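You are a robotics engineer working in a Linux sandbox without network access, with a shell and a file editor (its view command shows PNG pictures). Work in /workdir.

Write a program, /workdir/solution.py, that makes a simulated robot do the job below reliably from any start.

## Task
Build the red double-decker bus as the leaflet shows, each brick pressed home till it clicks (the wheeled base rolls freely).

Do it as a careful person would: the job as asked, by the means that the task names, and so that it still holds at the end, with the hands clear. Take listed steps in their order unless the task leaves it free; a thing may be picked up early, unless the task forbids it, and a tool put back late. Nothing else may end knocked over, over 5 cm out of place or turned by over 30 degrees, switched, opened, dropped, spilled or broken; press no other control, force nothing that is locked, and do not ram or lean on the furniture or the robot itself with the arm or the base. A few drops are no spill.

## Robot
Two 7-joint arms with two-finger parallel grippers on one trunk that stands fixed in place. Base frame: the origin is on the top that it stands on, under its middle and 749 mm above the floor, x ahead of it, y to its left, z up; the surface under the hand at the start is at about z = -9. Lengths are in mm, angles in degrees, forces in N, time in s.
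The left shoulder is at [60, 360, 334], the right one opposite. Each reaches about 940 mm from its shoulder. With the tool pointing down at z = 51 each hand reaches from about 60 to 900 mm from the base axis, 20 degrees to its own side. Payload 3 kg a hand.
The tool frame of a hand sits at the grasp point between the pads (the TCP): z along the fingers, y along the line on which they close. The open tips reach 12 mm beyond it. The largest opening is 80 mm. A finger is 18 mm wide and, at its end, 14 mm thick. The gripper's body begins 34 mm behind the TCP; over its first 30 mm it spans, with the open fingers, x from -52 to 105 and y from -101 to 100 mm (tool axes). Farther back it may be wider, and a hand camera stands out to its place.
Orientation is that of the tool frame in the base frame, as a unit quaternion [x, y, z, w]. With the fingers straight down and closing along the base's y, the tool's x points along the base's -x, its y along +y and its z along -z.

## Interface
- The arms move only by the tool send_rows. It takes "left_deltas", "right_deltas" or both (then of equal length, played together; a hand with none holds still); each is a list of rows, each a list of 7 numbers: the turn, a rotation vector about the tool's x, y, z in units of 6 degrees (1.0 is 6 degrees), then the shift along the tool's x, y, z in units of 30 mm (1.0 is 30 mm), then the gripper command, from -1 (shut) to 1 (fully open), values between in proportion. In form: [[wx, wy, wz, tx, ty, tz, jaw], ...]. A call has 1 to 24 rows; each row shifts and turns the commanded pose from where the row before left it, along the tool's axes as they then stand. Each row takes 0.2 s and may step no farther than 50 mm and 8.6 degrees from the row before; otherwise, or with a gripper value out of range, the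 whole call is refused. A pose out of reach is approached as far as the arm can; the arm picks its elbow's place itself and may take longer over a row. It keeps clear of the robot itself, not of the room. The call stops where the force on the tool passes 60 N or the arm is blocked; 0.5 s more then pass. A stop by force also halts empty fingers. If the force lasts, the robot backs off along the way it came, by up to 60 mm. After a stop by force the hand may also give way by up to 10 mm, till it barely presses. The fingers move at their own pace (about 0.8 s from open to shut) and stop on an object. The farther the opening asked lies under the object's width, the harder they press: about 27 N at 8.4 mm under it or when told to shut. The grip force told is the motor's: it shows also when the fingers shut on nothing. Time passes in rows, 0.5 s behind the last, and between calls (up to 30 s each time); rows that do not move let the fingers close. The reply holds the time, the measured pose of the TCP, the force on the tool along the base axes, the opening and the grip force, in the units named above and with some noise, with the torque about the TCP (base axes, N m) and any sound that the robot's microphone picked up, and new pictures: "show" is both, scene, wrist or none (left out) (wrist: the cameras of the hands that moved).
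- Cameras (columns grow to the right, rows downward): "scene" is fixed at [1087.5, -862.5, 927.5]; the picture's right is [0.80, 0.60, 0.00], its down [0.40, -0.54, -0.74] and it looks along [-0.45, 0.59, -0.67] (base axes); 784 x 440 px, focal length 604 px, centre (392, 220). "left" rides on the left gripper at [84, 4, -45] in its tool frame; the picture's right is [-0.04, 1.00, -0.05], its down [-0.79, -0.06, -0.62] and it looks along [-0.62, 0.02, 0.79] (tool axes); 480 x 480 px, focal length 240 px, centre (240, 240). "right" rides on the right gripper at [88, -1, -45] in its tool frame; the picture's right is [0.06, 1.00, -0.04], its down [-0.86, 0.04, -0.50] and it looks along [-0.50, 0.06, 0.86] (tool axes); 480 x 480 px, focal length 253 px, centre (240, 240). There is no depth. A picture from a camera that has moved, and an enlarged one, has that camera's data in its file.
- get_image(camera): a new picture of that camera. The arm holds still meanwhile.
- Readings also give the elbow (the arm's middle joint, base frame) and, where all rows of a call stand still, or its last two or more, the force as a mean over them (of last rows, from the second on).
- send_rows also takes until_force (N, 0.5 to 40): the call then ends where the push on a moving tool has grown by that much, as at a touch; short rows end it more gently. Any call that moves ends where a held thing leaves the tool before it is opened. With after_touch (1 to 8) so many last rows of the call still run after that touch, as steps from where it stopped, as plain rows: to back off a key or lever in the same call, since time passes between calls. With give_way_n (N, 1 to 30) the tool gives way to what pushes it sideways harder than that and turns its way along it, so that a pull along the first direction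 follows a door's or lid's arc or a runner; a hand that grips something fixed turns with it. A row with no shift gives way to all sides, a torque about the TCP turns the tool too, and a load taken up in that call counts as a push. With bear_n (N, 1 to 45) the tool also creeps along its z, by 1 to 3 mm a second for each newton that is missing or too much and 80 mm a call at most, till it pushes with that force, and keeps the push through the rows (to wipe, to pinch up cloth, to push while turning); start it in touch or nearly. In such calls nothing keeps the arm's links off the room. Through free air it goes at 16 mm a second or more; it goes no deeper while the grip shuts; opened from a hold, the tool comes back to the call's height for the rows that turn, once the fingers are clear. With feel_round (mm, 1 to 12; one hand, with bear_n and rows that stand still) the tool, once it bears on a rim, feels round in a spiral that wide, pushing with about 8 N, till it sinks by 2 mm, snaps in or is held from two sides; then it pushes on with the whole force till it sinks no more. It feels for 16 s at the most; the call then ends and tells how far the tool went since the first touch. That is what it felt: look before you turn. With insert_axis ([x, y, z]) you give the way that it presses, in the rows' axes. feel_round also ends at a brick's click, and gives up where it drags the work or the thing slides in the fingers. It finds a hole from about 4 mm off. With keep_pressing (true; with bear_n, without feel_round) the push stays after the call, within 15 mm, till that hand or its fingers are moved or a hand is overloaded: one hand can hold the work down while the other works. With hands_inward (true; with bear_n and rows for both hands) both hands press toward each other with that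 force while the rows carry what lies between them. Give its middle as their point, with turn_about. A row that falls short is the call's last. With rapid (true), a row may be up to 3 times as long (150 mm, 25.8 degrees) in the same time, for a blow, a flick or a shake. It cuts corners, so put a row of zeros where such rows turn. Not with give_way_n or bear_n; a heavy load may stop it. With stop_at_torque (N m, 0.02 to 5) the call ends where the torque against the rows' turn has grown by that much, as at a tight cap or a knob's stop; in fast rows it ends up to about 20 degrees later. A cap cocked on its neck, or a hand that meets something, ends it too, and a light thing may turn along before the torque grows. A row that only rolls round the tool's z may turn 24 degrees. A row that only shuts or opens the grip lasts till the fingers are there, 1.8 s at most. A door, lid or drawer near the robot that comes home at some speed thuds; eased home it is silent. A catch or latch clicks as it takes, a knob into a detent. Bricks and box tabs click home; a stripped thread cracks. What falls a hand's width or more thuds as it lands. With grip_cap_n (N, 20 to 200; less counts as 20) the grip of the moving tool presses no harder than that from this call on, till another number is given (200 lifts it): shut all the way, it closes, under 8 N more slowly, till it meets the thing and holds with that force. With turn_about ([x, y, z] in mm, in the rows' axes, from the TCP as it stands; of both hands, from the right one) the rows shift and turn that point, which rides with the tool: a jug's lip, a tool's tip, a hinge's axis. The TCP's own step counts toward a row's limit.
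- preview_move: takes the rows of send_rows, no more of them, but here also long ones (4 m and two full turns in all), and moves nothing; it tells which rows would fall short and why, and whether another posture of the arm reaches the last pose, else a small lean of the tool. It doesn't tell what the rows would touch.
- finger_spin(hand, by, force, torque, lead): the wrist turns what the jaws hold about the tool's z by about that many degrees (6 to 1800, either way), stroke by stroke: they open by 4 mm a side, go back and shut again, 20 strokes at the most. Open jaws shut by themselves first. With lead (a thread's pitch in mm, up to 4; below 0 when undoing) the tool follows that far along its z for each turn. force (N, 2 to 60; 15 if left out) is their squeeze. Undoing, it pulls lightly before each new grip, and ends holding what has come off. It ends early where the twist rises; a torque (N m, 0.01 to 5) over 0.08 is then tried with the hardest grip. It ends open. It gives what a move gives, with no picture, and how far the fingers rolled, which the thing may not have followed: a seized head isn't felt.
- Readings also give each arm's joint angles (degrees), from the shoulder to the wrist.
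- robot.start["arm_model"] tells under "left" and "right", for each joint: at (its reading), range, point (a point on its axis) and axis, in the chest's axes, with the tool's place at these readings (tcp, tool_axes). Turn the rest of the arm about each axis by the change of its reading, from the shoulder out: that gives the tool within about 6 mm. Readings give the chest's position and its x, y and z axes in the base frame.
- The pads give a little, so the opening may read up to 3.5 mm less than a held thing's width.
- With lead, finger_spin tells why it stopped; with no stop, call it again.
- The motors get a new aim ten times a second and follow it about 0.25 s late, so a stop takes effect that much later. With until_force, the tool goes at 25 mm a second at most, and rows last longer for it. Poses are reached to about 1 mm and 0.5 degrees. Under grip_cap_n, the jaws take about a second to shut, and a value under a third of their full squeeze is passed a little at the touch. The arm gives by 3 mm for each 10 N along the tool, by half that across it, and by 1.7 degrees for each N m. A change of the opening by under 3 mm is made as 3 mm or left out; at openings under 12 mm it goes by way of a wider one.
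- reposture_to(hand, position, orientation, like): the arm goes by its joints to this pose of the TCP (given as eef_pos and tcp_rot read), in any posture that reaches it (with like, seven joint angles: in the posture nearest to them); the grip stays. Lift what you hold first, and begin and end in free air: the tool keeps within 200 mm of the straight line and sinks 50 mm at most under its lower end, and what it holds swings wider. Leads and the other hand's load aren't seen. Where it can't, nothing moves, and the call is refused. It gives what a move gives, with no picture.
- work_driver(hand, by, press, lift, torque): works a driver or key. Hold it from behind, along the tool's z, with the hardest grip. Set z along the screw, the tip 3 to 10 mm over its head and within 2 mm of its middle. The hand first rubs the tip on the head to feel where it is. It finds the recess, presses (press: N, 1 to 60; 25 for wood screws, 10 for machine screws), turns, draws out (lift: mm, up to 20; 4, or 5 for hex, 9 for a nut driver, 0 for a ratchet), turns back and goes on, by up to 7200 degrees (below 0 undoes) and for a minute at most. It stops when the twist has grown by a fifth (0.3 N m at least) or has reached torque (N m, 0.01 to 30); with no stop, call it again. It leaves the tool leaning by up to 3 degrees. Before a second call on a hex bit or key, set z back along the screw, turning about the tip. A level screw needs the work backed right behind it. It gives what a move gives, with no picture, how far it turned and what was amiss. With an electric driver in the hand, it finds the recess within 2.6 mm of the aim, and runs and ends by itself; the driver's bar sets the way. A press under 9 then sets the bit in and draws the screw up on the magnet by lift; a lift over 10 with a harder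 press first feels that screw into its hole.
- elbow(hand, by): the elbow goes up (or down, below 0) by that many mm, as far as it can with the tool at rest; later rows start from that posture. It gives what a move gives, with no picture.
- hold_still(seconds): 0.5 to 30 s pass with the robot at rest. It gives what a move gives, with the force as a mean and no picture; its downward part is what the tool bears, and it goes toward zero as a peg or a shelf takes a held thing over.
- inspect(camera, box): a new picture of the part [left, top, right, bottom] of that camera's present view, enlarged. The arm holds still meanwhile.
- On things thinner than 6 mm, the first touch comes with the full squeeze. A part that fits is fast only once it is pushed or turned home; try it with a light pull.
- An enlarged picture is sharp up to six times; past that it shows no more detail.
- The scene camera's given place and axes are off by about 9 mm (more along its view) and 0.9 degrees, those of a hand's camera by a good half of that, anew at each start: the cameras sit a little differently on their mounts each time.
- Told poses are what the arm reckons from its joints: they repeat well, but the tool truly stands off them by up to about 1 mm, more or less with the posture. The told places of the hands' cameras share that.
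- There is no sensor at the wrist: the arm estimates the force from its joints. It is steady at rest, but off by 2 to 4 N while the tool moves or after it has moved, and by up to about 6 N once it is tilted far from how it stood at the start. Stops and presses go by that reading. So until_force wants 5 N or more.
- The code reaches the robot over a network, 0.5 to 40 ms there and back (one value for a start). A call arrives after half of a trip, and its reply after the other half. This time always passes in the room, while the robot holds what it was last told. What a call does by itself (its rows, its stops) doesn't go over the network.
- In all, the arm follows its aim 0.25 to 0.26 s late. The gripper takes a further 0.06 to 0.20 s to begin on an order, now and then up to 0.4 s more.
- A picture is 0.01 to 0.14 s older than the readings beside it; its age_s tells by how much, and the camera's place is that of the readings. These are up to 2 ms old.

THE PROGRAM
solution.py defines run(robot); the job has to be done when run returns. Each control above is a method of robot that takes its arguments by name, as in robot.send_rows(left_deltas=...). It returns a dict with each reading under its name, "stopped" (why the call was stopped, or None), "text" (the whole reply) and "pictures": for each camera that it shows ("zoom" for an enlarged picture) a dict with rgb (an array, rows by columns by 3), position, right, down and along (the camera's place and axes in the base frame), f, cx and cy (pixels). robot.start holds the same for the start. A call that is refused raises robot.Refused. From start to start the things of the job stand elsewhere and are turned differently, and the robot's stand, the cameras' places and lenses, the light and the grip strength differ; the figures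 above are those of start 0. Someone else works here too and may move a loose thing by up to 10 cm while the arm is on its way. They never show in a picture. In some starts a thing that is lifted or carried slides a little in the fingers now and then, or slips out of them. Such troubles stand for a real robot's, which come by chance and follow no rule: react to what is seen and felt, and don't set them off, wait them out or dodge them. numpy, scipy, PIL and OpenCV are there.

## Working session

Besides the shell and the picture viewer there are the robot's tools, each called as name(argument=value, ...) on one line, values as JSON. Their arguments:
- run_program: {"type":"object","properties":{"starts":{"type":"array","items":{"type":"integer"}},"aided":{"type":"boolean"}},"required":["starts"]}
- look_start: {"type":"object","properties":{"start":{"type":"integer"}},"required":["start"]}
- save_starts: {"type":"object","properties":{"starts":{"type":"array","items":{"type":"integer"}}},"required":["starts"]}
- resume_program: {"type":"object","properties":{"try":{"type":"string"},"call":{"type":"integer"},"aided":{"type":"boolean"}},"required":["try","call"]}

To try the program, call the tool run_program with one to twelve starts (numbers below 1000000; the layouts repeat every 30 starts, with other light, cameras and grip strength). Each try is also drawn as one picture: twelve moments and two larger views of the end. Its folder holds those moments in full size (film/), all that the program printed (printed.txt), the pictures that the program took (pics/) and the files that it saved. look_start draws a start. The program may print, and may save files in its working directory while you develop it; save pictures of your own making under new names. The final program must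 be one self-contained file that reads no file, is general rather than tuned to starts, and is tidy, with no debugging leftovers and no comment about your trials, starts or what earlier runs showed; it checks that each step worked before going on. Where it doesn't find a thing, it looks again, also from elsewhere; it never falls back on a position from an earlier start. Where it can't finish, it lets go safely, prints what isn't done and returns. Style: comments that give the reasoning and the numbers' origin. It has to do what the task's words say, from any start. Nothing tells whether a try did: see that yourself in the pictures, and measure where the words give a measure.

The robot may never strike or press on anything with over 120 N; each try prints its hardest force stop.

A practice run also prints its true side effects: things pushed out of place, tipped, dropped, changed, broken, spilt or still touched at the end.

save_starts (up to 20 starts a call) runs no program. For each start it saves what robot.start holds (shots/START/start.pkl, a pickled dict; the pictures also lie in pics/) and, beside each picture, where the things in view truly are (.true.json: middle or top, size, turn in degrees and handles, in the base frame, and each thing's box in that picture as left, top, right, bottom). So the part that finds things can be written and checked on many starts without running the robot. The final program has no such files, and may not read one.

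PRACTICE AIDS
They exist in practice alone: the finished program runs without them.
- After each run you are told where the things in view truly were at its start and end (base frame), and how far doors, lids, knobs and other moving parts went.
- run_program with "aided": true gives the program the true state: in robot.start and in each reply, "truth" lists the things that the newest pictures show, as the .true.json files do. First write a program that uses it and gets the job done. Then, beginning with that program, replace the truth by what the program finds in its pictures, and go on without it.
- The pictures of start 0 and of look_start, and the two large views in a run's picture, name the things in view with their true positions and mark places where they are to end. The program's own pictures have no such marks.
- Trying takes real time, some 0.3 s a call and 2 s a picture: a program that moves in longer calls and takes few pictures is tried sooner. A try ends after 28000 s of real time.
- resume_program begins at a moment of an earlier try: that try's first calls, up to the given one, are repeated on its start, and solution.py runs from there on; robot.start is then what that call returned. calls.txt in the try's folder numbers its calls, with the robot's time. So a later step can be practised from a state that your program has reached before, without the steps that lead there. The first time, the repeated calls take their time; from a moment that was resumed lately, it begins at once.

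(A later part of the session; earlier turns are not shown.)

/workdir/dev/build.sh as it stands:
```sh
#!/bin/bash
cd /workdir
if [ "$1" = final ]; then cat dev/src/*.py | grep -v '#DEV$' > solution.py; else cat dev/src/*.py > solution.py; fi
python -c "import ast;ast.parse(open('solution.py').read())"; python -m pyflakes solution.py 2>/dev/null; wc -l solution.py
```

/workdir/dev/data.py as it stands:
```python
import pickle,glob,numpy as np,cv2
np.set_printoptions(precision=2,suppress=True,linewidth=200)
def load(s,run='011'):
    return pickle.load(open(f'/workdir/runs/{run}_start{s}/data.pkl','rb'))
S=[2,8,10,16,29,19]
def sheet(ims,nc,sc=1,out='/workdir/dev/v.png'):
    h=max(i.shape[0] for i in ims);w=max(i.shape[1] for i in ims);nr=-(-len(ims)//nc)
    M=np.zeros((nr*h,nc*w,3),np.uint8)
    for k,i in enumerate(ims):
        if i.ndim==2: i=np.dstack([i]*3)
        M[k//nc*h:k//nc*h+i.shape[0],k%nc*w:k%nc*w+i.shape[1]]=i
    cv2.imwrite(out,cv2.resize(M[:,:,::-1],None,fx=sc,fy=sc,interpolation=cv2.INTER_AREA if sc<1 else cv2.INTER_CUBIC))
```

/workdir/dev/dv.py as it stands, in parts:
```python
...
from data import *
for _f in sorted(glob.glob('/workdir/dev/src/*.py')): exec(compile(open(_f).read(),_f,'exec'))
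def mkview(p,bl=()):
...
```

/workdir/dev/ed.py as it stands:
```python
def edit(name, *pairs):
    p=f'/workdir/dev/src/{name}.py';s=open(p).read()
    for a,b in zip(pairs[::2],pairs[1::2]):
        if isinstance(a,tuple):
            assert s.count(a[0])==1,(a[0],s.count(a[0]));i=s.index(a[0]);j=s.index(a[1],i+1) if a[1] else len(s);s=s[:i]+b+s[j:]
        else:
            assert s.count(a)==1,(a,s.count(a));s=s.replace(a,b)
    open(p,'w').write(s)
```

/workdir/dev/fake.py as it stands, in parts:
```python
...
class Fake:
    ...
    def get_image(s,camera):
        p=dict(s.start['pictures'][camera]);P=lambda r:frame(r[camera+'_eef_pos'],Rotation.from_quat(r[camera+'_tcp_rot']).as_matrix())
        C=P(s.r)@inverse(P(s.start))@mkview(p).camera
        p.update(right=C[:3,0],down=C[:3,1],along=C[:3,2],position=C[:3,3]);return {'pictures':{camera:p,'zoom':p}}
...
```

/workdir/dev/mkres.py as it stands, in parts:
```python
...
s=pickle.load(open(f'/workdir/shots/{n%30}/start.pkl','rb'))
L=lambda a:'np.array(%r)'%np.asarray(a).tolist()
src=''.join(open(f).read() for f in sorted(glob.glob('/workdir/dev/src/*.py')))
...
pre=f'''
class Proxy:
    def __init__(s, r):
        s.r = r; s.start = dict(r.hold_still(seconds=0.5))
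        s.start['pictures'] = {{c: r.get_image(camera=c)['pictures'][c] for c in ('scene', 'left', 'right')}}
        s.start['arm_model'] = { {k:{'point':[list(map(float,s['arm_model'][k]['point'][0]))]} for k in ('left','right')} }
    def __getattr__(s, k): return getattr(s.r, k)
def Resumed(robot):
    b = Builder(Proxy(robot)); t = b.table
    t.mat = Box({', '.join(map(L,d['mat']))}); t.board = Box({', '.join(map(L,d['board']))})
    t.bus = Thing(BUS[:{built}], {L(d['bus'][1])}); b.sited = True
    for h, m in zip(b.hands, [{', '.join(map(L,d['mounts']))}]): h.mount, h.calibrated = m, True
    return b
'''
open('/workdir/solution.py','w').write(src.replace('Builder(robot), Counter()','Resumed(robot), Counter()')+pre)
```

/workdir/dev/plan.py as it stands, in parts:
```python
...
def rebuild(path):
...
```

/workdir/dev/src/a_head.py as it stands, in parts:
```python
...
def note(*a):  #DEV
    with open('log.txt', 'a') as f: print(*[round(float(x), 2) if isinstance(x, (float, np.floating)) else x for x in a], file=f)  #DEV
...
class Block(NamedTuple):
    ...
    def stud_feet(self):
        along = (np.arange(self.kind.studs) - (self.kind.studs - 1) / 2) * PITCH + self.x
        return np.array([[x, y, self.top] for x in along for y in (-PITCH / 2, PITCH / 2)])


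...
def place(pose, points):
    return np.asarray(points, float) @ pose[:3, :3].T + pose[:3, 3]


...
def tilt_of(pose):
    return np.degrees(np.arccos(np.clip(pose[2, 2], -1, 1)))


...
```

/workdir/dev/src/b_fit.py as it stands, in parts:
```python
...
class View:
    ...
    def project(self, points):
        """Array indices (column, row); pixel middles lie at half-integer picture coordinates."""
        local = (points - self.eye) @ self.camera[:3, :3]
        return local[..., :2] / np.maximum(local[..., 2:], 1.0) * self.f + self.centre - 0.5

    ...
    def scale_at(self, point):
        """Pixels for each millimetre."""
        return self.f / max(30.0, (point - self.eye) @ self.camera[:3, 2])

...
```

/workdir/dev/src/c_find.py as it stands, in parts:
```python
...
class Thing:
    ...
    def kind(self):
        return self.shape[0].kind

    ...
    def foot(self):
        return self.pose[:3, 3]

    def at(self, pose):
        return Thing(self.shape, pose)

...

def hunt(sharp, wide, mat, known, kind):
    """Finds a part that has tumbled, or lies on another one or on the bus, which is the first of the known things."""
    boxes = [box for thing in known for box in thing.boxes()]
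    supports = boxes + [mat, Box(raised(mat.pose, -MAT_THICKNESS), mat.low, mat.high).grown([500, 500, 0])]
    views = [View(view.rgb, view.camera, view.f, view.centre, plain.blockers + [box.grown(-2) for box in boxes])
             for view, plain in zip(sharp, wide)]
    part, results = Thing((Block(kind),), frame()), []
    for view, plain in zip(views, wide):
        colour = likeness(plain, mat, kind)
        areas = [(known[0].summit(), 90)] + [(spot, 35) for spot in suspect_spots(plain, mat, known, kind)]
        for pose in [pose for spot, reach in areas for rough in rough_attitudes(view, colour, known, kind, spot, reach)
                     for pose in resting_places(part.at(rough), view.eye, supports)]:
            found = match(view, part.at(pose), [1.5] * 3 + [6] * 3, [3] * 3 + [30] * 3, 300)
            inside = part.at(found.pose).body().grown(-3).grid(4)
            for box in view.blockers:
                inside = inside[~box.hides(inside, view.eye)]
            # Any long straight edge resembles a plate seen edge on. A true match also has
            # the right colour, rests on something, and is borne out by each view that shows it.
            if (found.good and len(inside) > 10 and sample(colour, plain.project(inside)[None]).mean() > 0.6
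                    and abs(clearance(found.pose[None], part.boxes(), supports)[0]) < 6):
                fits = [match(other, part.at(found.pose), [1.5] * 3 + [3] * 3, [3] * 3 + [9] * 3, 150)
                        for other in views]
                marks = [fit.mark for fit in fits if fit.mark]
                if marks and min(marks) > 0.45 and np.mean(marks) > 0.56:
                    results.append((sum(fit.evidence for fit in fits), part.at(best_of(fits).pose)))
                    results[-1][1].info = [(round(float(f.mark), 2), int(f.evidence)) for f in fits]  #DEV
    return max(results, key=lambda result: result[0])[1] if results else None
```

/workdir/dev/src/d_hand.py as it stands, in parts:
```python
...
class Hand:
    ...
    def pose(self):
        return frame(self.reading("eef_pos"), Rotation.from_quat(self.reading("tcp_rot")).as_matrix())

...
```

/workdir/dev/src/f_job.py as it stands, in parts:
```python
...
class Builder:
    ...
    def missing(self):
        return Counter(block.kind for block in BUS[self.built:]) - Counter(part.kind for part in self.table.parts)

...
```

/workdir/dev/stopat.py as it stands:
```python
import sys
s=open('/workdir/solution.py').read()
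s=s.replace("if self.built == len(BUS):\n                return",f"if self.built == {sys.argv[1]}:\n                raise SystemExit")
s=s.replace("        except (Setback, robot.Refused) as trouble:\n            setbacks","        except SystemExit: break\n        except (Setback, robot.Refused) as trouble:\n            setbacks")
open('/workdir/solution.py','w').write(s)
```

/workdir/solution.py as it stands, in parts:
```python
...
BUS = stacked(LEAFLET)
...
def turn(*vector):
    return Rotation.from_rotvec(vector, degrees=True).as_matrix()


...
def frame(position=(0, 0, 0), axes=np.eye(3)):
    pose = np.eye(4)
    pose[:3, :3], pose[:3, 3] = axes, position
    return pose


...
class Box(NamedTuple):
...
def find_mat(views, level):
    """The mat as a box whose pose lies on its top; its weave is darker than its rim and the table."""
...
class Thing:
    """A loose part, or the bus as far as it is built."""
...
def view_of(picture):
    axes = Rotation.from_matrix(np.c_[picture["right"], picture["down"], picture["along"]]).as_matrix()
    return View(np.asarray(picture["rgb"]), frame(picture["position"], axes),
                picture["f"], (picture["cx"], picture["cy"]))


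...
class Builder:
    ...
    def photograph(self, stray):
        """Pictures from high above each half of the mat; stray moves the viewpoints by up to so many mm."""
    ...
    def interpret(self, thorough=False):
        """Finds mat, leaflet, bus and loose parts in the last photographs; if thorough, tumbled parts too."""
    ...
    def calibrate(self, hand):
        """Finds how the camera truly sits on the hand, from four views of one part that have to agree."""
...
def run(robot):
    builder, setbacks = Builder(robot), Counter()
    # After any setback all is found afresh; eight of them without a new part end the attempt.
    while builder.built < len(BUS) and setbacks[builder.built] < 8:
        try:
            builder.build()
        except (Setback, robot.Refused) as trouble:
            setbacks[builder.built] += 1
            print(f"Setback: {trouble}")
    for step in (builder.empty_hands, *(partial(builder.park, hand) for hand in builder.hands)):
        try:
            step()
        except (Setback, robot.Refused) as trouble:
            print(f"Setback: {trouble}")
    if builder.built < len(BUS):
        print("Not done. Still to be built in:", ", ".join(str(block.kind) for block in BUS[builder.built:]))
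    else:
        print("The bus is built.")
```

```bash
cd /workdir/dev; cat th.py; cat > e40.py <<'E'
from ed import edit
edit('c_find', '''def hunt(sharp, wide, mat, known, kind):''', '''def is_double(view, part, known):
    """Do all of the part's studs fall, in this view, on those of known things of its colour?"""
    studs = [place(thing.pose, block.stud_feet())
             for thing in known for block in thing.shape[-6:] if block.kind.colour == part.kind.colour]
    if not studs:
        return False
    own = view.project(place(part.pose, part.shape[0].stud_feet()))
    gaps = np.linalg.norm(own[:, None] - view.project(np.vstack(studs)), axis=-1).min(axis=1)
    return gaps.max() < 3 * view.scale_at(part.foot)


def hunt(sharp, wide, mat, known, kind):''',
'''            # Any long straight edge resembles a plate seen edge on. A true match also has
            # the right colour, rests on something, and is borne out by each view that shows it.
''', '''            # Any long straight edge resembles a plate seen edge on. A true match also has the right
            # colour, rests on something, is borne out by each view that shows it, and isn't known yet.
''',
'''                if marks and min(marks) > 0.45 and np.mean(marks) > 0.56:
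''', '''                new = any(fit.mark and not is_double(other, part.at(fit.pose), known)
                          for other, fit in zip(views, fits))
                if marks and min(marks) > 0.45 and np.mean(marks) > 0.56 and not new: note('   double', kind, found.pose[:3, 3])  #DEV
                if new and min(marks) > 0.45 and np.mean(marks) > 0.56:
''')
E
PYTHONPATH=. python e40.py; sed -n 238,252p src/f_job.py | cut -c1-100; for f in ../runs/039_start6015/pics/487_left.json; do cat $f; done; ls ../runs/{023_start23,024_start180,028_start303,030_start450008,030_start840017,035_start840017,036_start528,037_start528}/*.pkl | tr '\n' ' '
```

```text
from plan import *
ims=[]
for p in sys.argv[2:]:
    b=rebuild(p);t=b.table;wides=[v[0] for v in b.views];sharp=[v[1] for v in b.views]
    for w in wides: w.blockers.append(t.board)
    for kind in list(b.missing().elements()):
        t0=time.time();f=hunt(sharp,wides,t.mat,[t.bus]+t.parts,kind)
        print(len(ims),p[-24:],kind,f and (f.foot.round(),int(tilt_of(f.pose)),int(f.hull().corners()[:,2].min()-t.level),f.info),round(time.time()-t0),flush=True)
        if f:
            t.parts.append(f)
            for v in sharp:
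                c=v.cropped(f.pose[None,:3,3],55)
                ims.append(cv2.resize(overlay(c,[(f.shape,f.pose)],2),(400,400),interpolation=cv2.INTER_AREA) if c else np.zeros((400,400,3),np.uint8))
sheet(ims,6,.55);import shutil;shutil.copy('v.png',sys.argv[1])

    def forget_calibration(self):
        self.table.mat.pose[2, 3] = 0
        for hand in self.hands:
            hand.mount, hand.calibrated = hand.told_mount, False

    def dump(self):  #DEV
        self.dumps = getattr(self, 'dumps', 0) + 1  #DEV
        raw = lambda t: ([(tuple(b.kind), b.x, b.z) for b in t.shape], t.pose)  #DEV
        pickle.dump(dict(mat=tuple(self.table.mat), board=tuple(self.table.board), bus=self.table.bu

    # ------------------------------------------------------------ handling
    def pick(self, thing, plain):
        """Takes the thing up and returns the hand that holds it; None if a close look changes the p
        table = self.table
{"position": [442.5, 129.3, 516.3], "right": [-0.2487, 0.968, 0.0342], "down": [0.9524, 0.2379, 0.1904], "along": [0.1762, 0.0799, -0.9811], "f": 221.9, "cx": 240.0, "cy": 240.0, "age_s": 0.048}../runs/023_start23/survey1.pkl ../runs/023_start23/survey10.pkl ../runs/023_start23/survey11.pkl ../runs/023_start23/survey12.pkl ../runs/023_start23/survey13.pkl ../runs/023_start23/survey14.pkl ../runs/023_start23/survey15.pkl ../runs/023_start23/survey16.pkl ../runs/023_start23/survey17.pkl ../runs/023_start23/survey18.pkl ../runs/023_start23/survey2.pkl ../runs/023_start23/survey3.pkl ../runs/023_start23/survey4.pkl ../runs/023_start23/survey5.pkl ../runs/023_start23/survey6.pkl ../runs/023_start23/survey7.pkl ../runs/023_start23/survey8.pkl ../runs/023_start23/survey9.pkl ../runs/024_start180/survey1.pkl ../runs/024_start180/survey10.pkl ../runs/024_start180/survey11.pkl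 ../runs/024_start180/survey12.pkl ../runs/024_start180/survey2.pkl ../runs/024_start180/survey3.pkl ../runs/024_start180/survey4.pkl ../runs/024_start180/survey5.pkl ../runs/024_start180/survey6.pkl ../runs/024_start180/survey7.pkl ../runs/024_start180/survey8.pkl ../runs/024_start180/survey9.pkl ../runs/028_start303/survey1.pkl ../runs/028_start303/survey2.pkl ../runs/028_start303/survey3.pkl ../runs/028_start303/survey4.pkl ../runs/028_start303/survey5.pkl ../runs/028_start303/survey6.pkl ../runs/030_start450008/survey1.pkl ../runs/030_start450008/survey2.pkl ../runs/030_start450008/survey3.pkl ../runs/030_start450008/survey4.pkl ../runs/030_start840017/survey1.pkl ../runs/030_start840017/survey10.pkl ../runs/030_start840017/survey11.pkl ../runs/030_start840017/survey12.pkl ../runs/030_start840017/survey13.pkl ../runs/030_start840017/survey14.pkl ../runs/030_start840017/survey2.pkl ../runs/030_start840017/survey3.pkl ../runs/030_start840017/survey4.pkl ../runs/030_start840017/survey5.pkl ../runs/030_start840017/survey6.pkl ../runs/030_start840017/survey7.pkl ../runs/030_start840017/survey8.pkl ../runs/030_start840017/survey9.pkl ../runs/035_start840017/survey1.pkl ../runs/035_start840017/survey2.pkl ../runs/036_start528/survey1.pkl ../runs/036_start528/survey2.pkl ../runs/036_start528/survey3.pkl ../runs/036_start528/survey4.pkl ../runs/036_start528/survey5.pkl ../runs/036_start528/survey6.pkl ../runs/036_start528/survey7.pkl ../runs/037_start528/survey1.pkl ../runs/037_start528/survey2.pkl 
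```

```bash
cd /workdir/dev; cat > e41.py <<'E'
from ed import edit
edit('f_job', '''hand.told_mount, False

    def dump(self):''', '''hand.told_mount, False
    def dump(self):''')
E
PYTHONPATH=. python e41.py; ./build.sh; head -20 fake.py; nproc
cat > th2.py <<'E'
from plan import *
import fake
M=sys.modules[hunt.__module__] if hunt.__module__ in sys.modules else None
G=hunt.__globals__
real=G['is_double']
for p in sys.argv[1:]:
    b=rebuild(p);t=b.table
    if not t.bus: continue
    wides=[v[0] for v in b.views];sharp=[v[1] for v in b.views]
    for w in wides: w.blockers.append(t.board)
    kinds=[(k,'missing') for k in b.missing()]
    if not kinds and len(t.bus.shape)>1: kinds=[(t.bus.shape[-1].kind,'absent')]
    for kind,why in kinds[:2]:
        out=[]
        for fn in (lambda *a:False, real):
            G['is_double']=fn;G['RANDOM']=np.random.default_rng(1)
            f=hunt(sharp,wides,t.mat,[t.bus]+t.parts,kind)
            out.append(f and (f.foot.round().tolist(),int(tilt_of(f.pose))))
        print(p[8:],len(t.bus.shape),kind,why,'old',out[0],'new',out[1] if out[0]!=out[1] else 'same',flush=True)
E
ls ../runs/{024_start180,028_start303,030_start450008,030_start840017,035_start840017,036_start528,037_start528}/*.pkl ../runs/023_start23/survey{3,4,5,6,7}.pkl ../runs/03[368]_*/survey{2,3}.pkl | sort -u > l.txt; wc -l l.txt; (OMP_NUM_THREADS=1 timeout 560 xargs -P 4 -n 3 python th2.py < l.txt 2>&1 | grep -v "^ *double" | sort)
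```

```text
1994 solution.py
from dv import *
class Fake:
    def __init__(s,n):
        s.start=pickle.load(open(f'/workdir/shots/{n%30}/start.pkl','rb'));s.r=dict(s.start);s.r['stopped']=None;s.rows=0
    def send_rows(s,**k):
        s.r=dict(s.r)
        for h in('left','right'):
            T=frame(s.r[h+'_eef_pos'],Rotation.from_quat(s.r[h+'_tcp_rot']).as_matrix())
            for r in k.get(h+'_deltas',[]):
                r=np.array(r);assert np.linalg.norm(r[:3])*6<=8.6 and np.linalg.norm(r[3:6])*30<=50;s.rows+=1
                T=T@frame(r[3:6]*30,turn(*r[:3]*6))
            s.r[h+'_eef_pos']=T[:3,3];s.r[h+'_tcp_rot']=Rotation.from_matrix(T[:3,:3]).as_quat()
        return s.r
    def get_image(s,camera):
        p=dict(s.start['pictures'][camera]);P=lambda r:frame(r[camera+'_eef_pos'],Rotation.from_quat(r[camera+'_tcp_rot']).as_matrix())
        C=P(s.r)@inverse(P(s.start))@mkview(p).camera
        p.update(right=C[:3,0],down=C[:3,1],along=C[:3,2],position=C[:3,3]);return {'pictures':{camera:p,'zoom':p}}
    def inspect(s,camera,box): print(box,end=' ');return s.get_image(camera)
if __name__=='__main__':
    r=Fake(29);b=Builder(r);b.photograph(0);print(r.rows,[h.pose[:3,3] for h in b.hands]);b.interpret()
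2
74 l.txt
023_start23/survey3.pkl 6 red 2x4 brick missing old ([511.0, 52.0, 68.0], 22) new same
023_start23/survey3.pkl 6 red 2x5 plate missing old ([518.0, 61.0, 77.0], 22) new same
023_start23/survey6.pkl 6 black 2x2 brick missing old ([409.0, -251.0, 18.0], 90) new same
023_start23/survey6.pkl 6 blue 2x4 brick missing old ([403.0, 88.0, 25.0], 179) new same
024_start180/survey10.pkl 1 red 2x2 brick missing old ([532.0, -304.0, -2.0], 0) new same
024_start180/survey10.pkl 1 red 2x4 brick missing old ([365.0, -318.0, -2.0], 0) new same
024_start180/survey2.pkl 1 red 2x4 brick missing old None new same
024_start180/survey4.pkl 1 red 2x4 brick missing old ([655.0, -52.0, -8.0], 1) new same
```

```bash
cd /workdir/dev; pkill -f th2.py; cat > th2.py <<'E'
from plan import *
G=hunt.__globals__
seen=[]
G['note']=lambda *a: seen.append(np.round(a[2]).tolist())
for p in sys.argv[1:]:
    b=rebuild(p);t=b.table
    if not t.bus: continue
    wides=[v[0] for v in b.views];sharp=[v[1] for v in b.views]
    for w in wides: w.blockers.append(t.board)
    kinds=[(k,'missing') for k in b.missing()]
    if not kinds and len(t.bus.shape)>1: kinds=[(t.bus.shape[-1].kind,'absent')]
    for kind,why in kinds[:2]:
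        seen.clear();t0=time.process_time()
        f=hunt(sharp,wides,t.mat,[t.bus]+t.parts,kind)
        print(p[8:],len(t.bus.shape),kind,why,f and (f.foot.round().tolist(),int(tilt_of(f.pose)),f.info),'doubles',seen[:3],round(time.process_time()-t0),flush=True)
E
grep -v 024_start180 l.txt > l2.txt; OMP_NUM_THREADS=1 nohup xargs -P 2 -n 3 python th2.py < l2.txt > th2.out 2>&1 &
cat > mkres2.py <<'E'
import sys, pickle, glob, numpy as np
s=pickle.load(open('/workdir/shots/15/start.pkl','rb'))
src=''.join(open(f).read() for f in sorted(glob.glob('/workdir/dev/src/*.py')))
import json
from dv import *
v=[]
for c in ('scene','left','right'):
    d=json.load(open(f'/workdir/runs/039_start6015/pics/000_{c}.json'));d['rgb']=cv2.imread(f'/workdir/runs/039_start6015/pics/000_{c}.png')[...,::-1].copy();v.append(view_of(d))
mat,m=find_mat(v,0.0);print(mat,m)
L=lambda a:'np.array(%r)'%np.asarray(a).tolist()
pre=f'''
class Proxy:
    def __init__(s, r):
        s.r = r; s.start = dict(r.hold_still(seconds=0.5))
        s.start['pictures'] = {{c: r.get_image(camera=c)['pictures'][c] for c in ('scene', 'left', 'right')}}
        s.start['arm_model'] = { {k:{'point':[list(map(float,s['arm_model'][k]['point'][0]))]} for k in ('left','right')} }
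    def __getattr__(s, k): return getattr(s.r, k)
def Resumed(robot):
    b = Builder(Proxy(robot)); t = b.table
    t.mat = Box({', '.join(map(L,mat))})
    b.photograph(0); b.interpret()
    for h in b.hands:
        for k in range(4):
            try:
                b.calibrate(h); break
            except Setback as e: print(e)
    t.bus = Thing(BUS[:8], frame([400, 69, t.level], turn(0, 0, 104))); b.sited = True
    return b
'''
open('/workdir/solution.py','w').write(src.replace('Builder(robot), Counter()','Resumed(robot), Counter()')+pre)
E
sleep 20; cat dv.py | head -8; python mkres2.py; python stopat.py 10
```

```text
import glob,time
from data import *
for _f in sorted(glob.glob('/workdir/dev/src/*.py')): exec(compile(open(_f).read(),_f,'exec'))
def mkview(p,bl=()):
    A=np.c_[p['right'],p['down'],p['along']];A=Rotation.from_matrix(A).as_matrix()
    return View(p['rgb'],frame(p['position'],A),p['f'],(p['cx'],p['cy']),bl)
def kind_of(t):
    n=t['name']
Box(pose=array([[  0.98,  -0.21,   0.  , 539.14],
       [  0.21,   0.98,   0.  ,   6.56],
       [  0.  ,   0.  ,   1.  ,   0.  ],
       [  0.  ,   0.  ,   0.  ,   1.  ]]), low=array([-169.48, -348.89,   -9.  ]), high=array([169.48, 348.89,   0.  ])) 0.33848927464978446
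```

resume_program(try="runs/039_start6015", call=446)

```text
start 6015: the program ran to its end; ended at 1209 s after 326 calls; force stops 0; side effects: none; picture: runs/040_start6015/film.png
truly, at the start (base frame, mm): black wheeled base middle [421.0, 28.0, 20.0], turned -153.0 degrees; red two-by-four brick middle [718.0, -152.0, 14.0], turned -136.0 degrees; red two-by-four brick middle [466.0, -367.0, 14.0], turned 18.0 degrees; yellow two-by-two brick middle [564.0, -236.0, 14.0], turned 92.0 degrees; black two-by-two brick middle [521.0, -24.0, 14.0], turned 179.0 degrees; light blue two-by-four brick middle [629.0, 195.0, 14.0], turned -26.0 degrees; light blue two-by-four brick middle [560.0, -329.0, 14.0], turned -20.0 degrees; white two-by-three building plate middle [582.0, -171.0, 7.0], turned -172.0 degrees; white two-by-four building plate middle [645.0, -284.0, 7.0], turned -82.0 degrees; white two-by-three building plate middle [653.0, -72.0, 7.0], turned -50.0 degrees; red two-by-four brick middle [549.0, 327.0, 14.0], turned -78.0 degrees; red two-by-four brick middle [441.0, -287.0, 14.0], turned -83.0 degrees; black two-by-two brick middle [450.0, 278.0, 14.0], turned -12.0 degrees; light blue two-by-four brick middle [466.0, -119.0, 14.0], turned -155.0 degrees; red two-by-two brick middle [505.0, -153.0, 14.0], turned 102.0 degrees; light blue two-by-four brick middle [372.0, 203.0, 14.0], turned 16.0 degrees
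truly, at the end (base frame, mm): black wheeled base middle [454.0, 81.0, 20.0], turned -92.0 degrees; red two-by-four brick middle [454.0, 97.0, 46.0], turned -92.0 degrees; red two-by-four brick middle [466.0, -368.0, 14.0], turned 18.0 degrees; black two-by-two brick middle [451.0, 17.0, 65.0], turned -92.0 degrees; light blue two-by-four brick middle [628.0, 195.0, 14.0], turned -26.0 degrees; light blue two-by-four brick middle [560.0, -329.0, 14.0], turned -19.0 degrees; white two-by-three building plate middle [581.0, -172.0, 7.0], turned -173.0 degrees; white two-by-four building plate middle [691.0, -258.0, 7.0], turned -77.0 degrees; white two-by-three building plate middle [452.0, 25.0, 78.0], turned -92.0 degrees; red two-by-four brick middle [452.0, 33.0, 46.0], turned -92.0 degrees; red two-by-four brick middle [441.0, -287.0, 14.0], turned -83.0 degrees; black two-by-two brick middle [449.0, 278.0, 14.0], turned -12.0 degrees; light blue two-by-four brick middle [455.0, 129.0, 65.0], turned -92.0 degrees; red two-by-two brick middle [586.0, -265.0, 14.0], turned 103.0 degrees; light blue two-by-four brick middle [453.0, 65.0, 65.0], turned -92.0 degrees; red two-by-five building plate middle [613.0, 108.0, 7.0], turned 172.0 degrees
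Setback: the black 2x2 brick isn't where it was
Setback: there is no room to take the white 2x3 plate
Setback: there is no room to take the white 2x4 plate
Setback: there is no room to take the white 2x4 plate
Setback: there is no room to take the white 2x4 plate
Setback: there is no room to take the white 2x4 plate
Setback: there is no room to take the white 2x4 plate
Setback: there is no room to take the white 2x4 plate
Not done. Still to be built in: white 2x4 plate, white 2x3 plate, red 2x4 brick, red 2x4 brick, black 2x2 brick, blue 2x4 brick, red 2x2 brick, blue 2x4 brick, red 2x5 plate, red 2x5 plate
```

```bash
cd /workdir; grep -v "straighten\|^    [a-z]* 2x.* tilt" runs/040_start6015/log.txt | cut -c1-220; grep -n "white" runs/040_start6015/log.txt | grep "tilt.*array" | cut -c1-150; cat dev/th2.out; ls runs/040_start6015/*.pkl
```

```text
mat [519.91   2.53   0.  ] 13.26 [168.8  347.42   0.  ] 0.65 board [297.73 -43.48  -9.  ] 5.84 0.66
   cal left black 2x2 brick 0.82 [ 0.  0. -0.  0.  0.  0.] 0.0 [448.69 282.79   0.89]
   cal left black 2x2 brick 0.83 [-3.42  3.39  1.95  0.03 -0.02  0.05] 0.68 [448.58 277.69   0.94]
   cal left black 2x2 brick 0.86 [-3.72  4.11  1.81  0.17  0.14 -0.22] 0.82 [448.56 277.8    1.48]
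   cal left black 2x2 brick 0.92 [-4.04  3.97  1.58  0.09  0.22 -0.29] 0.81 [448.66 277.73   1.64]
   cal right white 2x4 plate 0.84 [ 0.  0. -0. -0. -0.  0.] 0.0 [ 549.92 -140.98    4.67]
   cal right white 2x4 plate 0.89 [-3.27 -2.4  -1.34  0.19 -0.33 -0.19] 0.65 [ 552.82 -146.36    4.69]
   cal right white 2x4 plate 0.92 [-3.37 -0.31 -4.21  0.27 -0.44  0.07] 0.88 [ 552.69 -146.46    8.13]
   cal right white 2x4 plate 0.89 [-3.07 -0.14 -4.27  0.34 -0.53  0.01] 1.06 [ 552.63 -146.53    8.07]
mat [519.08  -3.48   8.07] 12.76 [168.03 345.79   0.  ] 0.81 board [302.5  -48.09  -0.93] 6.25 0.82
   find_bus 0.81 [398.13  83.78   2.72] 102.62 0.14 was [400.    69.     8.07]
mat [518.95  -3.36   8.07] 12.96 [168.16 346.07   0.  ] 0.81 board [302.18 -47.33  -0.93] 6.26 0.83
   find_bus 0.77 [399.4   83.32   3.06] 102.36 0.33 was [398.13  83.78   2.72]
   double white 2x3 plate [411.76  29.39  78.95]
   double white 2x3 plate [412.13  29.94  81.31]
   double white 2x3 plate [412.47  25.4   81.98]
   double white 2x3 plate [411.55  26.45  79.15]
   double white 2x3 plate [414.44  22.69  89.13]
   hunt white 2x3 plate still missing 1 (array([ 440.6 , -285.31,    8.07]), np.float64(1.2074182697257333e-06))
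mat [519.49  -3.73   8.07] 12.94 [168.17 346.08   0.  ] 0.81 board [302.53 -47.92  -0.93] 6.25 0.82
   find_bus 0.81 [398.05  83.7    2.42] 102.66 0.08 was [399.4   83.32   3.06]
   double white 2x3 plate [411.84  28.84  77.85]
   double white 2x3 plate [412.16  28.56  79.34]
   double white 2x3 plate [412.37  28.46  80.44]
   double white 2x3 plate [411.92  29.06  78.57]
   hunt white 2x3 plate still missing 0 (array([288.29, 112.75,  13.86]), np.float64(68.28282037261444))
MOVE black 2x2 brick [ 588.31 -161.71    8.29] 850.2
   examine right black 2x2 brick mark 0.39 change [-11.52 -10.95  -3.61  -8.25  12.45  -4.89] z -5.19 tilt 8.0
SETBACK 8 the black 2x2 brick isn't where it was
mat [519.14  -3.86   8.07] 12.79 [167.91 345.52   0.  ] 0.81 board [302.78 -47.7   -0.93] 6.3 0.82
   find_bus 0.77 [399.19  84.83   3.96] 102.29 1.41 was [398.05  83.7    2.42]
mat [519.33  -3.46   8.07] 12.94 [167.9  345.51   0.  ] 0.81 board [302.63 -47.67  -0.93] 6.25 0.82
   find_bus 0.8 [398.25  83.4    2.35] 102.66 0.1 was [399.19  84.83   3.96]
   double white 2x3 plate [411.71  26.79  78.15]
   hunt white 2x3 plate still missing 0 (array([294.86,  77.12,  17.31]), np.float64(69.88273244346708))
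MOVE white 2x4 plate [ 553.06 -148.18    8.76] 924.5
   examine right white 2x4 plate mark 0.89 change [ 2.15  0.1  -0.35 -0.2  -0.46  0.27] z -0.12 tilt 12.08
   hover right yaw 0 lean 6.04 open 40.6 cost -3.74 mark 0.94 [-0.26 -0.08  0.27 -0.02  0.04  0.02]
   shut short -2.01 z 17.33 err [ 0.16 -0.5  -2.01] 31.0 27.3 [0.5 0.7 4.1] 964.6
   load mark 0.89 [ 2.01  0.78 -0.18 -0.34 -1.    1.46] sd [0.23 0.02 0.08 0.08 0.06 0.06]
   put white 2x4 plate [ 690.36 -257.83    8.07] 103.07 tipped 2.0 lean 3.35 short -0.3 [ 0.1 -0.2  1.6] [ -4.3  44.1  10.6 103.7  -7.8  33.4 -91.6]
SITE [454.43  81.62   8.07] 87.94 from [398.25  83.4    2.35] 102.66
MOVE BUS [398.25  83.4    2.35] [454.43  81.62   8.07] 87.94
   examine left black 2x10 base mark 0.81 change [ 0.47 -1.01  0.02 -0.17  0.09 -0.23] z -5.69 tilt 0.29
   hover left yaw 180 lean 0.0 open 40.6 cost -7.25 mark 0.8 [-0.    0.25  0.05 -0.11  0.17 -0.02]
   shut short -0.08 z 45.12 err [ 0.01 -0.22 -0.18] 31.7 26.8 [ 1.2 -1.7  1.9] 988.4
   load mark 0.74 [ 0.28 -0.47 -0.5  -0.03 -0.07 -0.22] sd [0.03 0.05 0.04 0.14 0.04 0.05]
   put black 2x10 base [454.5   81.65  11.38] 88.16 tipped 0.0 lean 0.24 short 0.36 [ 0.9 -1.6  1.1] [ 33.9  20.1   1.2 139.9  -1.   20.  -55.7]
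   examine left black 2x10 base mark 0.77 change [-1.12  0.64 -5.71 -0.24  0.17 -0.02] z -9.02 tilt 0.29
MOVE white 2x3 plate [294.86  77.12  20.62] 998.2
   examine left white 2x3 plate mark 0.72 change [-1.07 -8.86 -3.41 -8.23  1.6  -6.57] z -0.24 tilt 61.51
SETBACK 8 there is no room to take the white 2x3 plate
mat [519.08  -3.9   11.38] 12.94 [167.19 344.     0.  ] 0.8 board [303.78 -48.11   2.38] 6.19 0.81
   find_bus 0.63 [453.6   79.83   7.76] 88.11 0.53 was [453.76  80.53   2.35]
ADD 8 white 2x4 plate [ 687.61 -254.62   11.38] 1021.3 cpu 199.26
   examine right white 2x4 plate mark 0.87 change [-4.51 -2.52 -9.74 -0.08  0.07  0.01] z -9.74 tilt 0.1
SETBACK 8 there is no room to take the white 2x4 plate
mat [519.38  -3.88  10.63] 12.78 [167.28 344.19   0.  ] 0.79 board [303.73 -47.42   1.63] 6.24 0.81
   find_bus 0.88 [453.15  80.33   3.58] 87.88 0.75 was [453.6   79.83   7.01]
MOVE red 2x2 brick [ 504.06 -155.34   10.42] 1051.1
   examine right red 2x2 brick mark 0.92 change [ 3.01 -0.56 -9.08 -0.95 -5.3  -0.17] z -9.54 tilt 0.25
   hover right yaw 0 lean 0.0 open 40.6 cost -7.25 mark 0.98 [ 0.47 -0.17  0.1   0.02 -0.01  0.09]
   shut short -0.1 z 13.6 err [ 0.41  0.38 -0.1 ] 30.7 26.8 [-0.4  0.   2. ] 1072.2
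   load mark 0.95 [-0.43  0.05  0.7   0.03 -0.13  0.03] sd [0.14 0.03 0.08 0.13 0.12 0.15]
   put red 2x2 brick [ 585.83 -265.     10.1 ] 102.94 tipped 0.0 lean 0.23 short -0.29 [-0.4 -0.2  0.9] [ 12.6  30.1  -1.9 128.7   3.1  21.1 -94.8]
ADD 8 white 2x4 plate [ 688.24 -255.98   10.1 ] 1079.4 cpu 213.58
   examine right white 2x4 plate mark 0.89 change [-3.13 -2.13 -8.54  0.06  0.08  0.06] z -8.54 tilt 0.1
SETBACK 8 there is no room to take the white 2x4 plate
mat [518.9   -4.33  10.55] 12.92 [167.46 344.57   0.  ] 0.8 board [303.14 -47.76   1.55] 6.24 0.82
   find_bus 0.75 [453.19  80.43   4.22] 88.11 0.27 was [453.15  80.33   3.5 ]
ADD 8 white 2x4 plate [ 687.58 -255.32   10.55] 1096.7 cpu 225.52
   examine right white 2x4 plate mark 0.87 change [-3.65 -2.73 -8.78 -0.07  0.08  0.07] z -8.78 tilt 0.11
SETBACK 8 there is no room to take the white 2x4 plate
mat [519.2   -4.1   10.77] 12.88 [167.42 344.48   0.  ] 0.8 board [303.18 -47.14   1.77] 6.26 0.81
   find_bus 0.63 [453.72  76.18   9.43] 88.12 0.16 was [453.19  80.43   4.44]
ADD 8 white 2x4 plate [ 687.49 -255.04   10.77] 1126.6 cpu 237.57
   examine right white 2x4 plate mark 0.88 change [-3.93 -2.78 -9.38 -0.08  0.09  0.09] z -9.38 tilt 0.12
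SETBACK 8 there is no room to take the white 2x4 plate
mat [518.94  -4.    10.39] 12.91 [167.54 344.73   0.  ] 0.8 board [303.35 -47.56   1.39] 6.24 0.81
   find_bus 0.75 [453.36  80.69   4.04] 88.09 0.3 was [453.72  76.18   9.05]
ADD 8 white 2x4 plate [ 688.16 -255.64   10.39] 1157.4 cpu 249.73
   examine right white 2x4 plate mark 0.87 change [-3.2  -2.28 -8.97 -0.14  0.07  0.06] z -8.97 tilt 0.16
SETBACK 8 there is no room to take the white 2x4 plate
mat [518.91  -4.11  10.42] 12.88 [167.51 344.67   0.  ] 0.8 board [303.21 -47.81   1.42] 6.3 0.8
   find_bus 0.63 [452.99  76.44   8.39] 88.16 0.24 was [453.36  80.69   4.07]
ADD 8 white 2x4 plate [ 687.82 -255.4    10.42] 1187.6 cpu 263.49
   examine right white 2x4 plate mark 0.86 change [-3.43 -2.48 -8.9  -0.1   0.02  0.12] z -8.9 tilt 0.1
SETBACK 8 there is no room to take the white 2x4 plate
8:    white 2x4 plate [ 554.4 -138.1    0.5] 99 tilt 10 (array([-0.15, -0.16]), [0.73, 0.14], [163, 253])
31:    white 2x4 plate [ 553.2 -148.4    8.9] 98 tilt 13 (array([-0.16, -0.19]), [0.74, 0.79], [382, 558])
42:    white 2x4 plate [ 552.8 -148.3    8.8] 98 tilt 13 (array([-0.16, -0.2 ]), [0.72, 0.8], [384, 552])
60:    white 2x4 plate [ 552.9 -148.     8.6] 98 tilt 13 (array([-0.16, -0.19]), [0.81, 0.72], [379, 560])
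81:    white 2x4 plate [ 553.  -148.3    8.8] 98 tilt 13 (array([-0.15, -0.19]), [0.73, 0.79], [380, 550])
92:    white 2x4 plate [ 553.1 -148.2    8.8] 98 tilt 13 (array([-0.15, -0.19]), [0.73, 0.8], [382, 559])
122:    white 2x3 plate [ 578.8 -169.3   10.9] 7 tilt 0 (array([-0.15, -0.2 ]), [0.77, 0.71], [233, 407])
123:    white 2x4 plate [ 687.6 -254.6   11. ] 103 tilt 1 (array([-0.15, -0.2 ]), [0.77, 0.66], [264, 458])
139:    white 2x4 plate [ 688.2 -256.     9.7] 103 tilt 0 (array([-0.16, -0.19]), [0.67, 0.71], [263, 456])
141:    white 2x3 plate [ 578.9 -170.    10.2] 7 tilt 1 (array([-0.16, -0.19]), [0.75, 0.7], [241, 379])
159:    white 2x3 plate [ 578.6 -169.9   10.1] 7 tilt 1 (array([-0.15, -0.2 ]), [0.76, 0.73], [250, 398])
160:    white 2x4 plate [ 687.6 -255.3   10.2] 103 tilt 1 (array([-0.15, -0.19]), [0.76, 0.65], [316, 458])
172:    white 2x3 plate [ 578.6 -169.6   10.3] 7 tilt 0 (array([-0.15, -0.2 ]), [0.75, 0.75], [261, 404])
173:    white 2x4 plate [ 687.5 -255.    10.4] 103 tilt 1 (array([-0.15, -0.19]), [0.69, 0.7], [309, 443])
188:    white 2x3 plate [ 578.8 -172.     9.4] 8 tilt 3 (array([-0.15, -0.19]), [0.75, 0.76], [266, 431])
190:    white 2x4 plate [ 688.2 -255.6   10.1] 103 tilt 0 (array([-0.15, -0.19]), [0.7, 0.67], [253, 451])
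202:    white 2x4 plate [ 687.8 -255.4   10.1] 103 tilt 0 (array([-0.15, -0.19]), [0.74, 0.68], [333, 467])
204:    white 2x3 plate [ 578.8 -169.9    9.9] 7 tilt 0 (array([-0.15, -0.19]), [0.78, 0.75], [255, 412])
023_start23/survey3.pkl 6 red 2x4 brick missing ([511.0, 52.0, 68.0], 22, [(0.82, 316), (0.77, 297)]) doubles [] 60
023_start23/survey6.pkl 6 blue 2x4 brick missing ([403.0, 88.0, 25.0], 179, [(0.91, 357), (0.91, 361)]) doubles [] 61
023_start23/survey6.pkl 6 black 2x2 brick missing ([409.0, -251.0, 18.0], 90, [(0.74, 157), (0.54, 76)]) doubles [] 44
023_start23/survey3.pkl 6 red 2x5 plate missing ([598.0, -42.0, 44.0], 80, [(0.55, 166), (0.71, 263)]) doubles [] 63
023_start23/survey7.pkl 6 red 2x5 plate missing ([606.0, -37.0, 47.0], 107, [(0.51, 135), (0.68, 269)]) doubles [] 45
023_start23/survey4.pkl 6 blue 2x4 brick missing ([404.0, 87.0, 26.0], 179, [(0.92, 366), (0.91, 358)]) doubles [] 43
028_start303/survey4.pkl 3 red 2x4 brick absent None doubles [] 24
023_start23/survey4.pkl 6 black 2x2 brick missing ([410.0, -251.0, 18.0], 90, [(0.73, 154), (0.54, 74)]) doubles [] 40
023_start23/survey5.pkl 6 blue 2x4 brick absent ([414.0, 65.0, 54.0], 74, [(0.56, 141), (0.84, 324)]) doubles [] 23
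028_start303/survey5.pkl 15 blue 2x4 brick missing ([417.0, 47.0, 103.0], 0, [(0.9, 393), (0.85, 359)]) doubles [] 55
030_start450008/survey2.pkl 3 red 2x4 brick absent None doubles [[470.0, 135.0, 60.0], [470.0, 136.0, 58.0], [470.0, 137.0, 56.0]] 24
028_start303/survey6.pkl 15 blue 2x4 brick missing ([417.0, 46.0, 103.0], 0, [(0.89, 385), (0.85, 359)]) doubles [] 47
030_start450008/survey3.pkl 16 red 2x5 plate missing ([478.0, 87.0, 122.0], 0, [(0.85, 408), (0.81, 377)]) doubles [] 41
030_start840017/survey10.pkl 3 yellow 2x2 brick missing ([467.0, -178.0, 38.0], 4, [(0.89, 228), (0.83, 182)]) doubles [] 30
030_start450008/survey4.pkl 16 blue 2x4 brick absent ([457.0, 148.0, 156.0], 80, [(0.56, 135), (0.63, 177)]) doubles [] 22
030_start840017/survey11.pkl 3 yellow 2x2 brick missing ([470.0, -178.0, 37.0], 4, [(0.89, 229), (0.84, 209)]) doubles [] 30
030_start840017/survey12.pkl 3 yellow 2x2 brick missing ([470.0, -177.0, 37.0], 4, [(0.88, 224), (0.83, 204)]) doubles [] 30
030_start840017/survey2.pkl 3 yellow 2x2 brick missing None doubles [] 30
030_start840017/survey13.pkl 3 yellow 2x2 brick missing ([578.0, -332.0, 39.0], 0, [(0.83, 203), (0.86, 201)]) doubles [] 31
030_start840017/survey3.pkl 3 yellow 2x2 brick missing None doubles [] 30
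030_start840017/survey14.pkl 3 yellow 2x2 brick missing ([578.0, -332.0, 39.0], 0, [(0.83, 202), (0.81, 184)]) doubles [] 31
030_start840017/survey4.pkl 3 yellow 2x2 brick missing ([459.0, -181.0, 38.0], 4, [(0.89, 230), (0.85, 211)]) doubles [] 31
030_start840017/survey5.pkl 3 yellow 2x2 brick missing ([467.0, -178.0, 37.0], 4, [(0.89, 228), (0.85, 211)]) doubles [] 30
030_start840017/survey8.pkl 3 yellow 2x2 brick missing ([469.0, -178.0, 38.0], 4, [(0.89, 229), (0.85, 212)]) doubles [] 31
030_start840017/survey6.pkl 3 yellow 2x2 brick missing ([468.0, -178.0, 38.0], 4, [(0.89, 229), (0.85, 213)]) doubles [] 31
030_start840017/survey9.pkl 3 yellow 2x2 brick missing ([467.0, -179.0, 37.0], 4, [(0.89, 231), (0.85, 211)]) doubles [] 30
030_start840017/survey7.pkl 3 yellow 2x2 brick missing ([468.0, -178.0, 38.0], 4, [(0.89, 229), (0.84, 207)]) doubles [] 30
033_start501/survey3.pkl 11 red 2x4 brick absent ([455.0, -57.0, 107.0], 6, [(0.64, 203), (0.49, 97)]) doubles [] 23
033_start450008/survey2.pkl 13 black 2x2 brick absent ([488.0, 173.0, 121.0], 89, [(0.67, 134), (0.62, 110)]) doubles [] 37
033_start507/survey2.pkl 10 white 2x3 plate absent None doubles [[422.0, 180.0, 86.0], [423.0, 180.0, 88.0], [423.0, 180.0, 88.0]] 30
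033_start506/survey2.pkl 10 white 2x3 plate absent None doubles [[438.0, 156.0, 84.0], [439.0, 157.0, 89.0], [438.0, 156.0, 85.0]] 37
033_start600015/survey2.pkl 3 red 2x4 brick absent ([400.0, 110.0, 54.0], 3, [(0.6, 181), (0.65, 207)]) doubles [[407.0, 77.0, 57.0], [407.0, 75.0, 59.0], [401.0, 107.0, 57.0]] 25
033_start506/survey3.pkl 17 red 2x5 plate absent None doubles [[449.0, 155.0, 133.0], [448.0, 155.0, 132.0], [447.0, 151.0, 129.0]] 27
035_start840017/survey1.pkl 3 yellow 2x2 brick missing ([460.0, -181.0, 37.0], 4, [(0.89, 231), (0.84, 206)]) doubles [] 32
036_start528/survey2.pkl 1 red 2x4 brick missing ([375.0, 304.0, 17.0], 22, [(0.79, 307), (0.0, 0)]) doubles [] 31
035_start840017/survey2.pkl 3 yellow 2x2 brick missing ([460.0, -181.0, 37.0], 4, [(0.86, 216), (0.84, 208)]) doubles [] 31
036_start528/survey4.pkl 1 red 2x4 brick missing ([375.0, 303.0, 18.0], 22, [(0.79, 313), (0.0, 0)]) doubles [] 31
036_start528/survey6.pkl 1 red 2x4 brick missing ([375.0, 302.0, 18.0], 22, [(0.79, 311), (0.0, 0)]) doubles [] 32
036_start523/survey2.pkl 9 white 2x4 plate absent ([314.0, 222.0, 17.0], 110, [(0.71, 249), (0.79, 306)]) doubles [[411.0, 146.0, 83.0], [411.0, 146.0, 83.0], [411.0, 146.0, 83.0]] 38
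036_start529/survey3.pkl 11 red 2x4 brick absent ([436.0, 124.0, 102.0], 4, [(0.47, 84), (0.68, 234)]) doubles [] 23
036_start7772/survey2.pkl 7 blue 2x4 brick absent None doubles [[456.0, 175.0, 79.0]] 21
036_start7772/survey3.pkl 11 red 2x4 brick absent None doubles [] 21
036_start7780/survey3.pkl 13 black 2x2 brick absent None doubles [] 33
036_start7780/survey2.pkl 13 black 2x2 brick absent None doubles [] 40
036_start7781/survey2.pkl 3 red 2x4 brick absent None doubles [] 24
036_start7781/survey3.pkl 3 red 2x4 brick absent None doubles [] 22
037_start528/survey1.pkl 1 red 2x4 brick missing ([375.0, 303.0, 17.0], 22, [(0.78, 300), (0.0, 0)]) doubles [] 30
038_start3019/survey2.pkl 3 red 2x4 brick absent ([437.0, 140.0, 59.0], 8, [(0.6, 178), (0.56, 147)]) doubles [[439.0, 134.0, 62.0]] 20
runs/040_start6015/survey1.pkl
runs/040_start6015/survey10.pkl
runs/040_start6015/survey11.pkl
runs/040_start6015/survey2.pkl
runs/040_start6015/survey3.pkl
runs/040_start6015/survey4.pkl
runs/040_start6015/survey5.pkl
runs/040_start6015/survey6.pkl
runs/040_start6015/survey7.pkl
runs/040_start6015/survey8.pkl
runs/040_start6015/survey9.pkl
```

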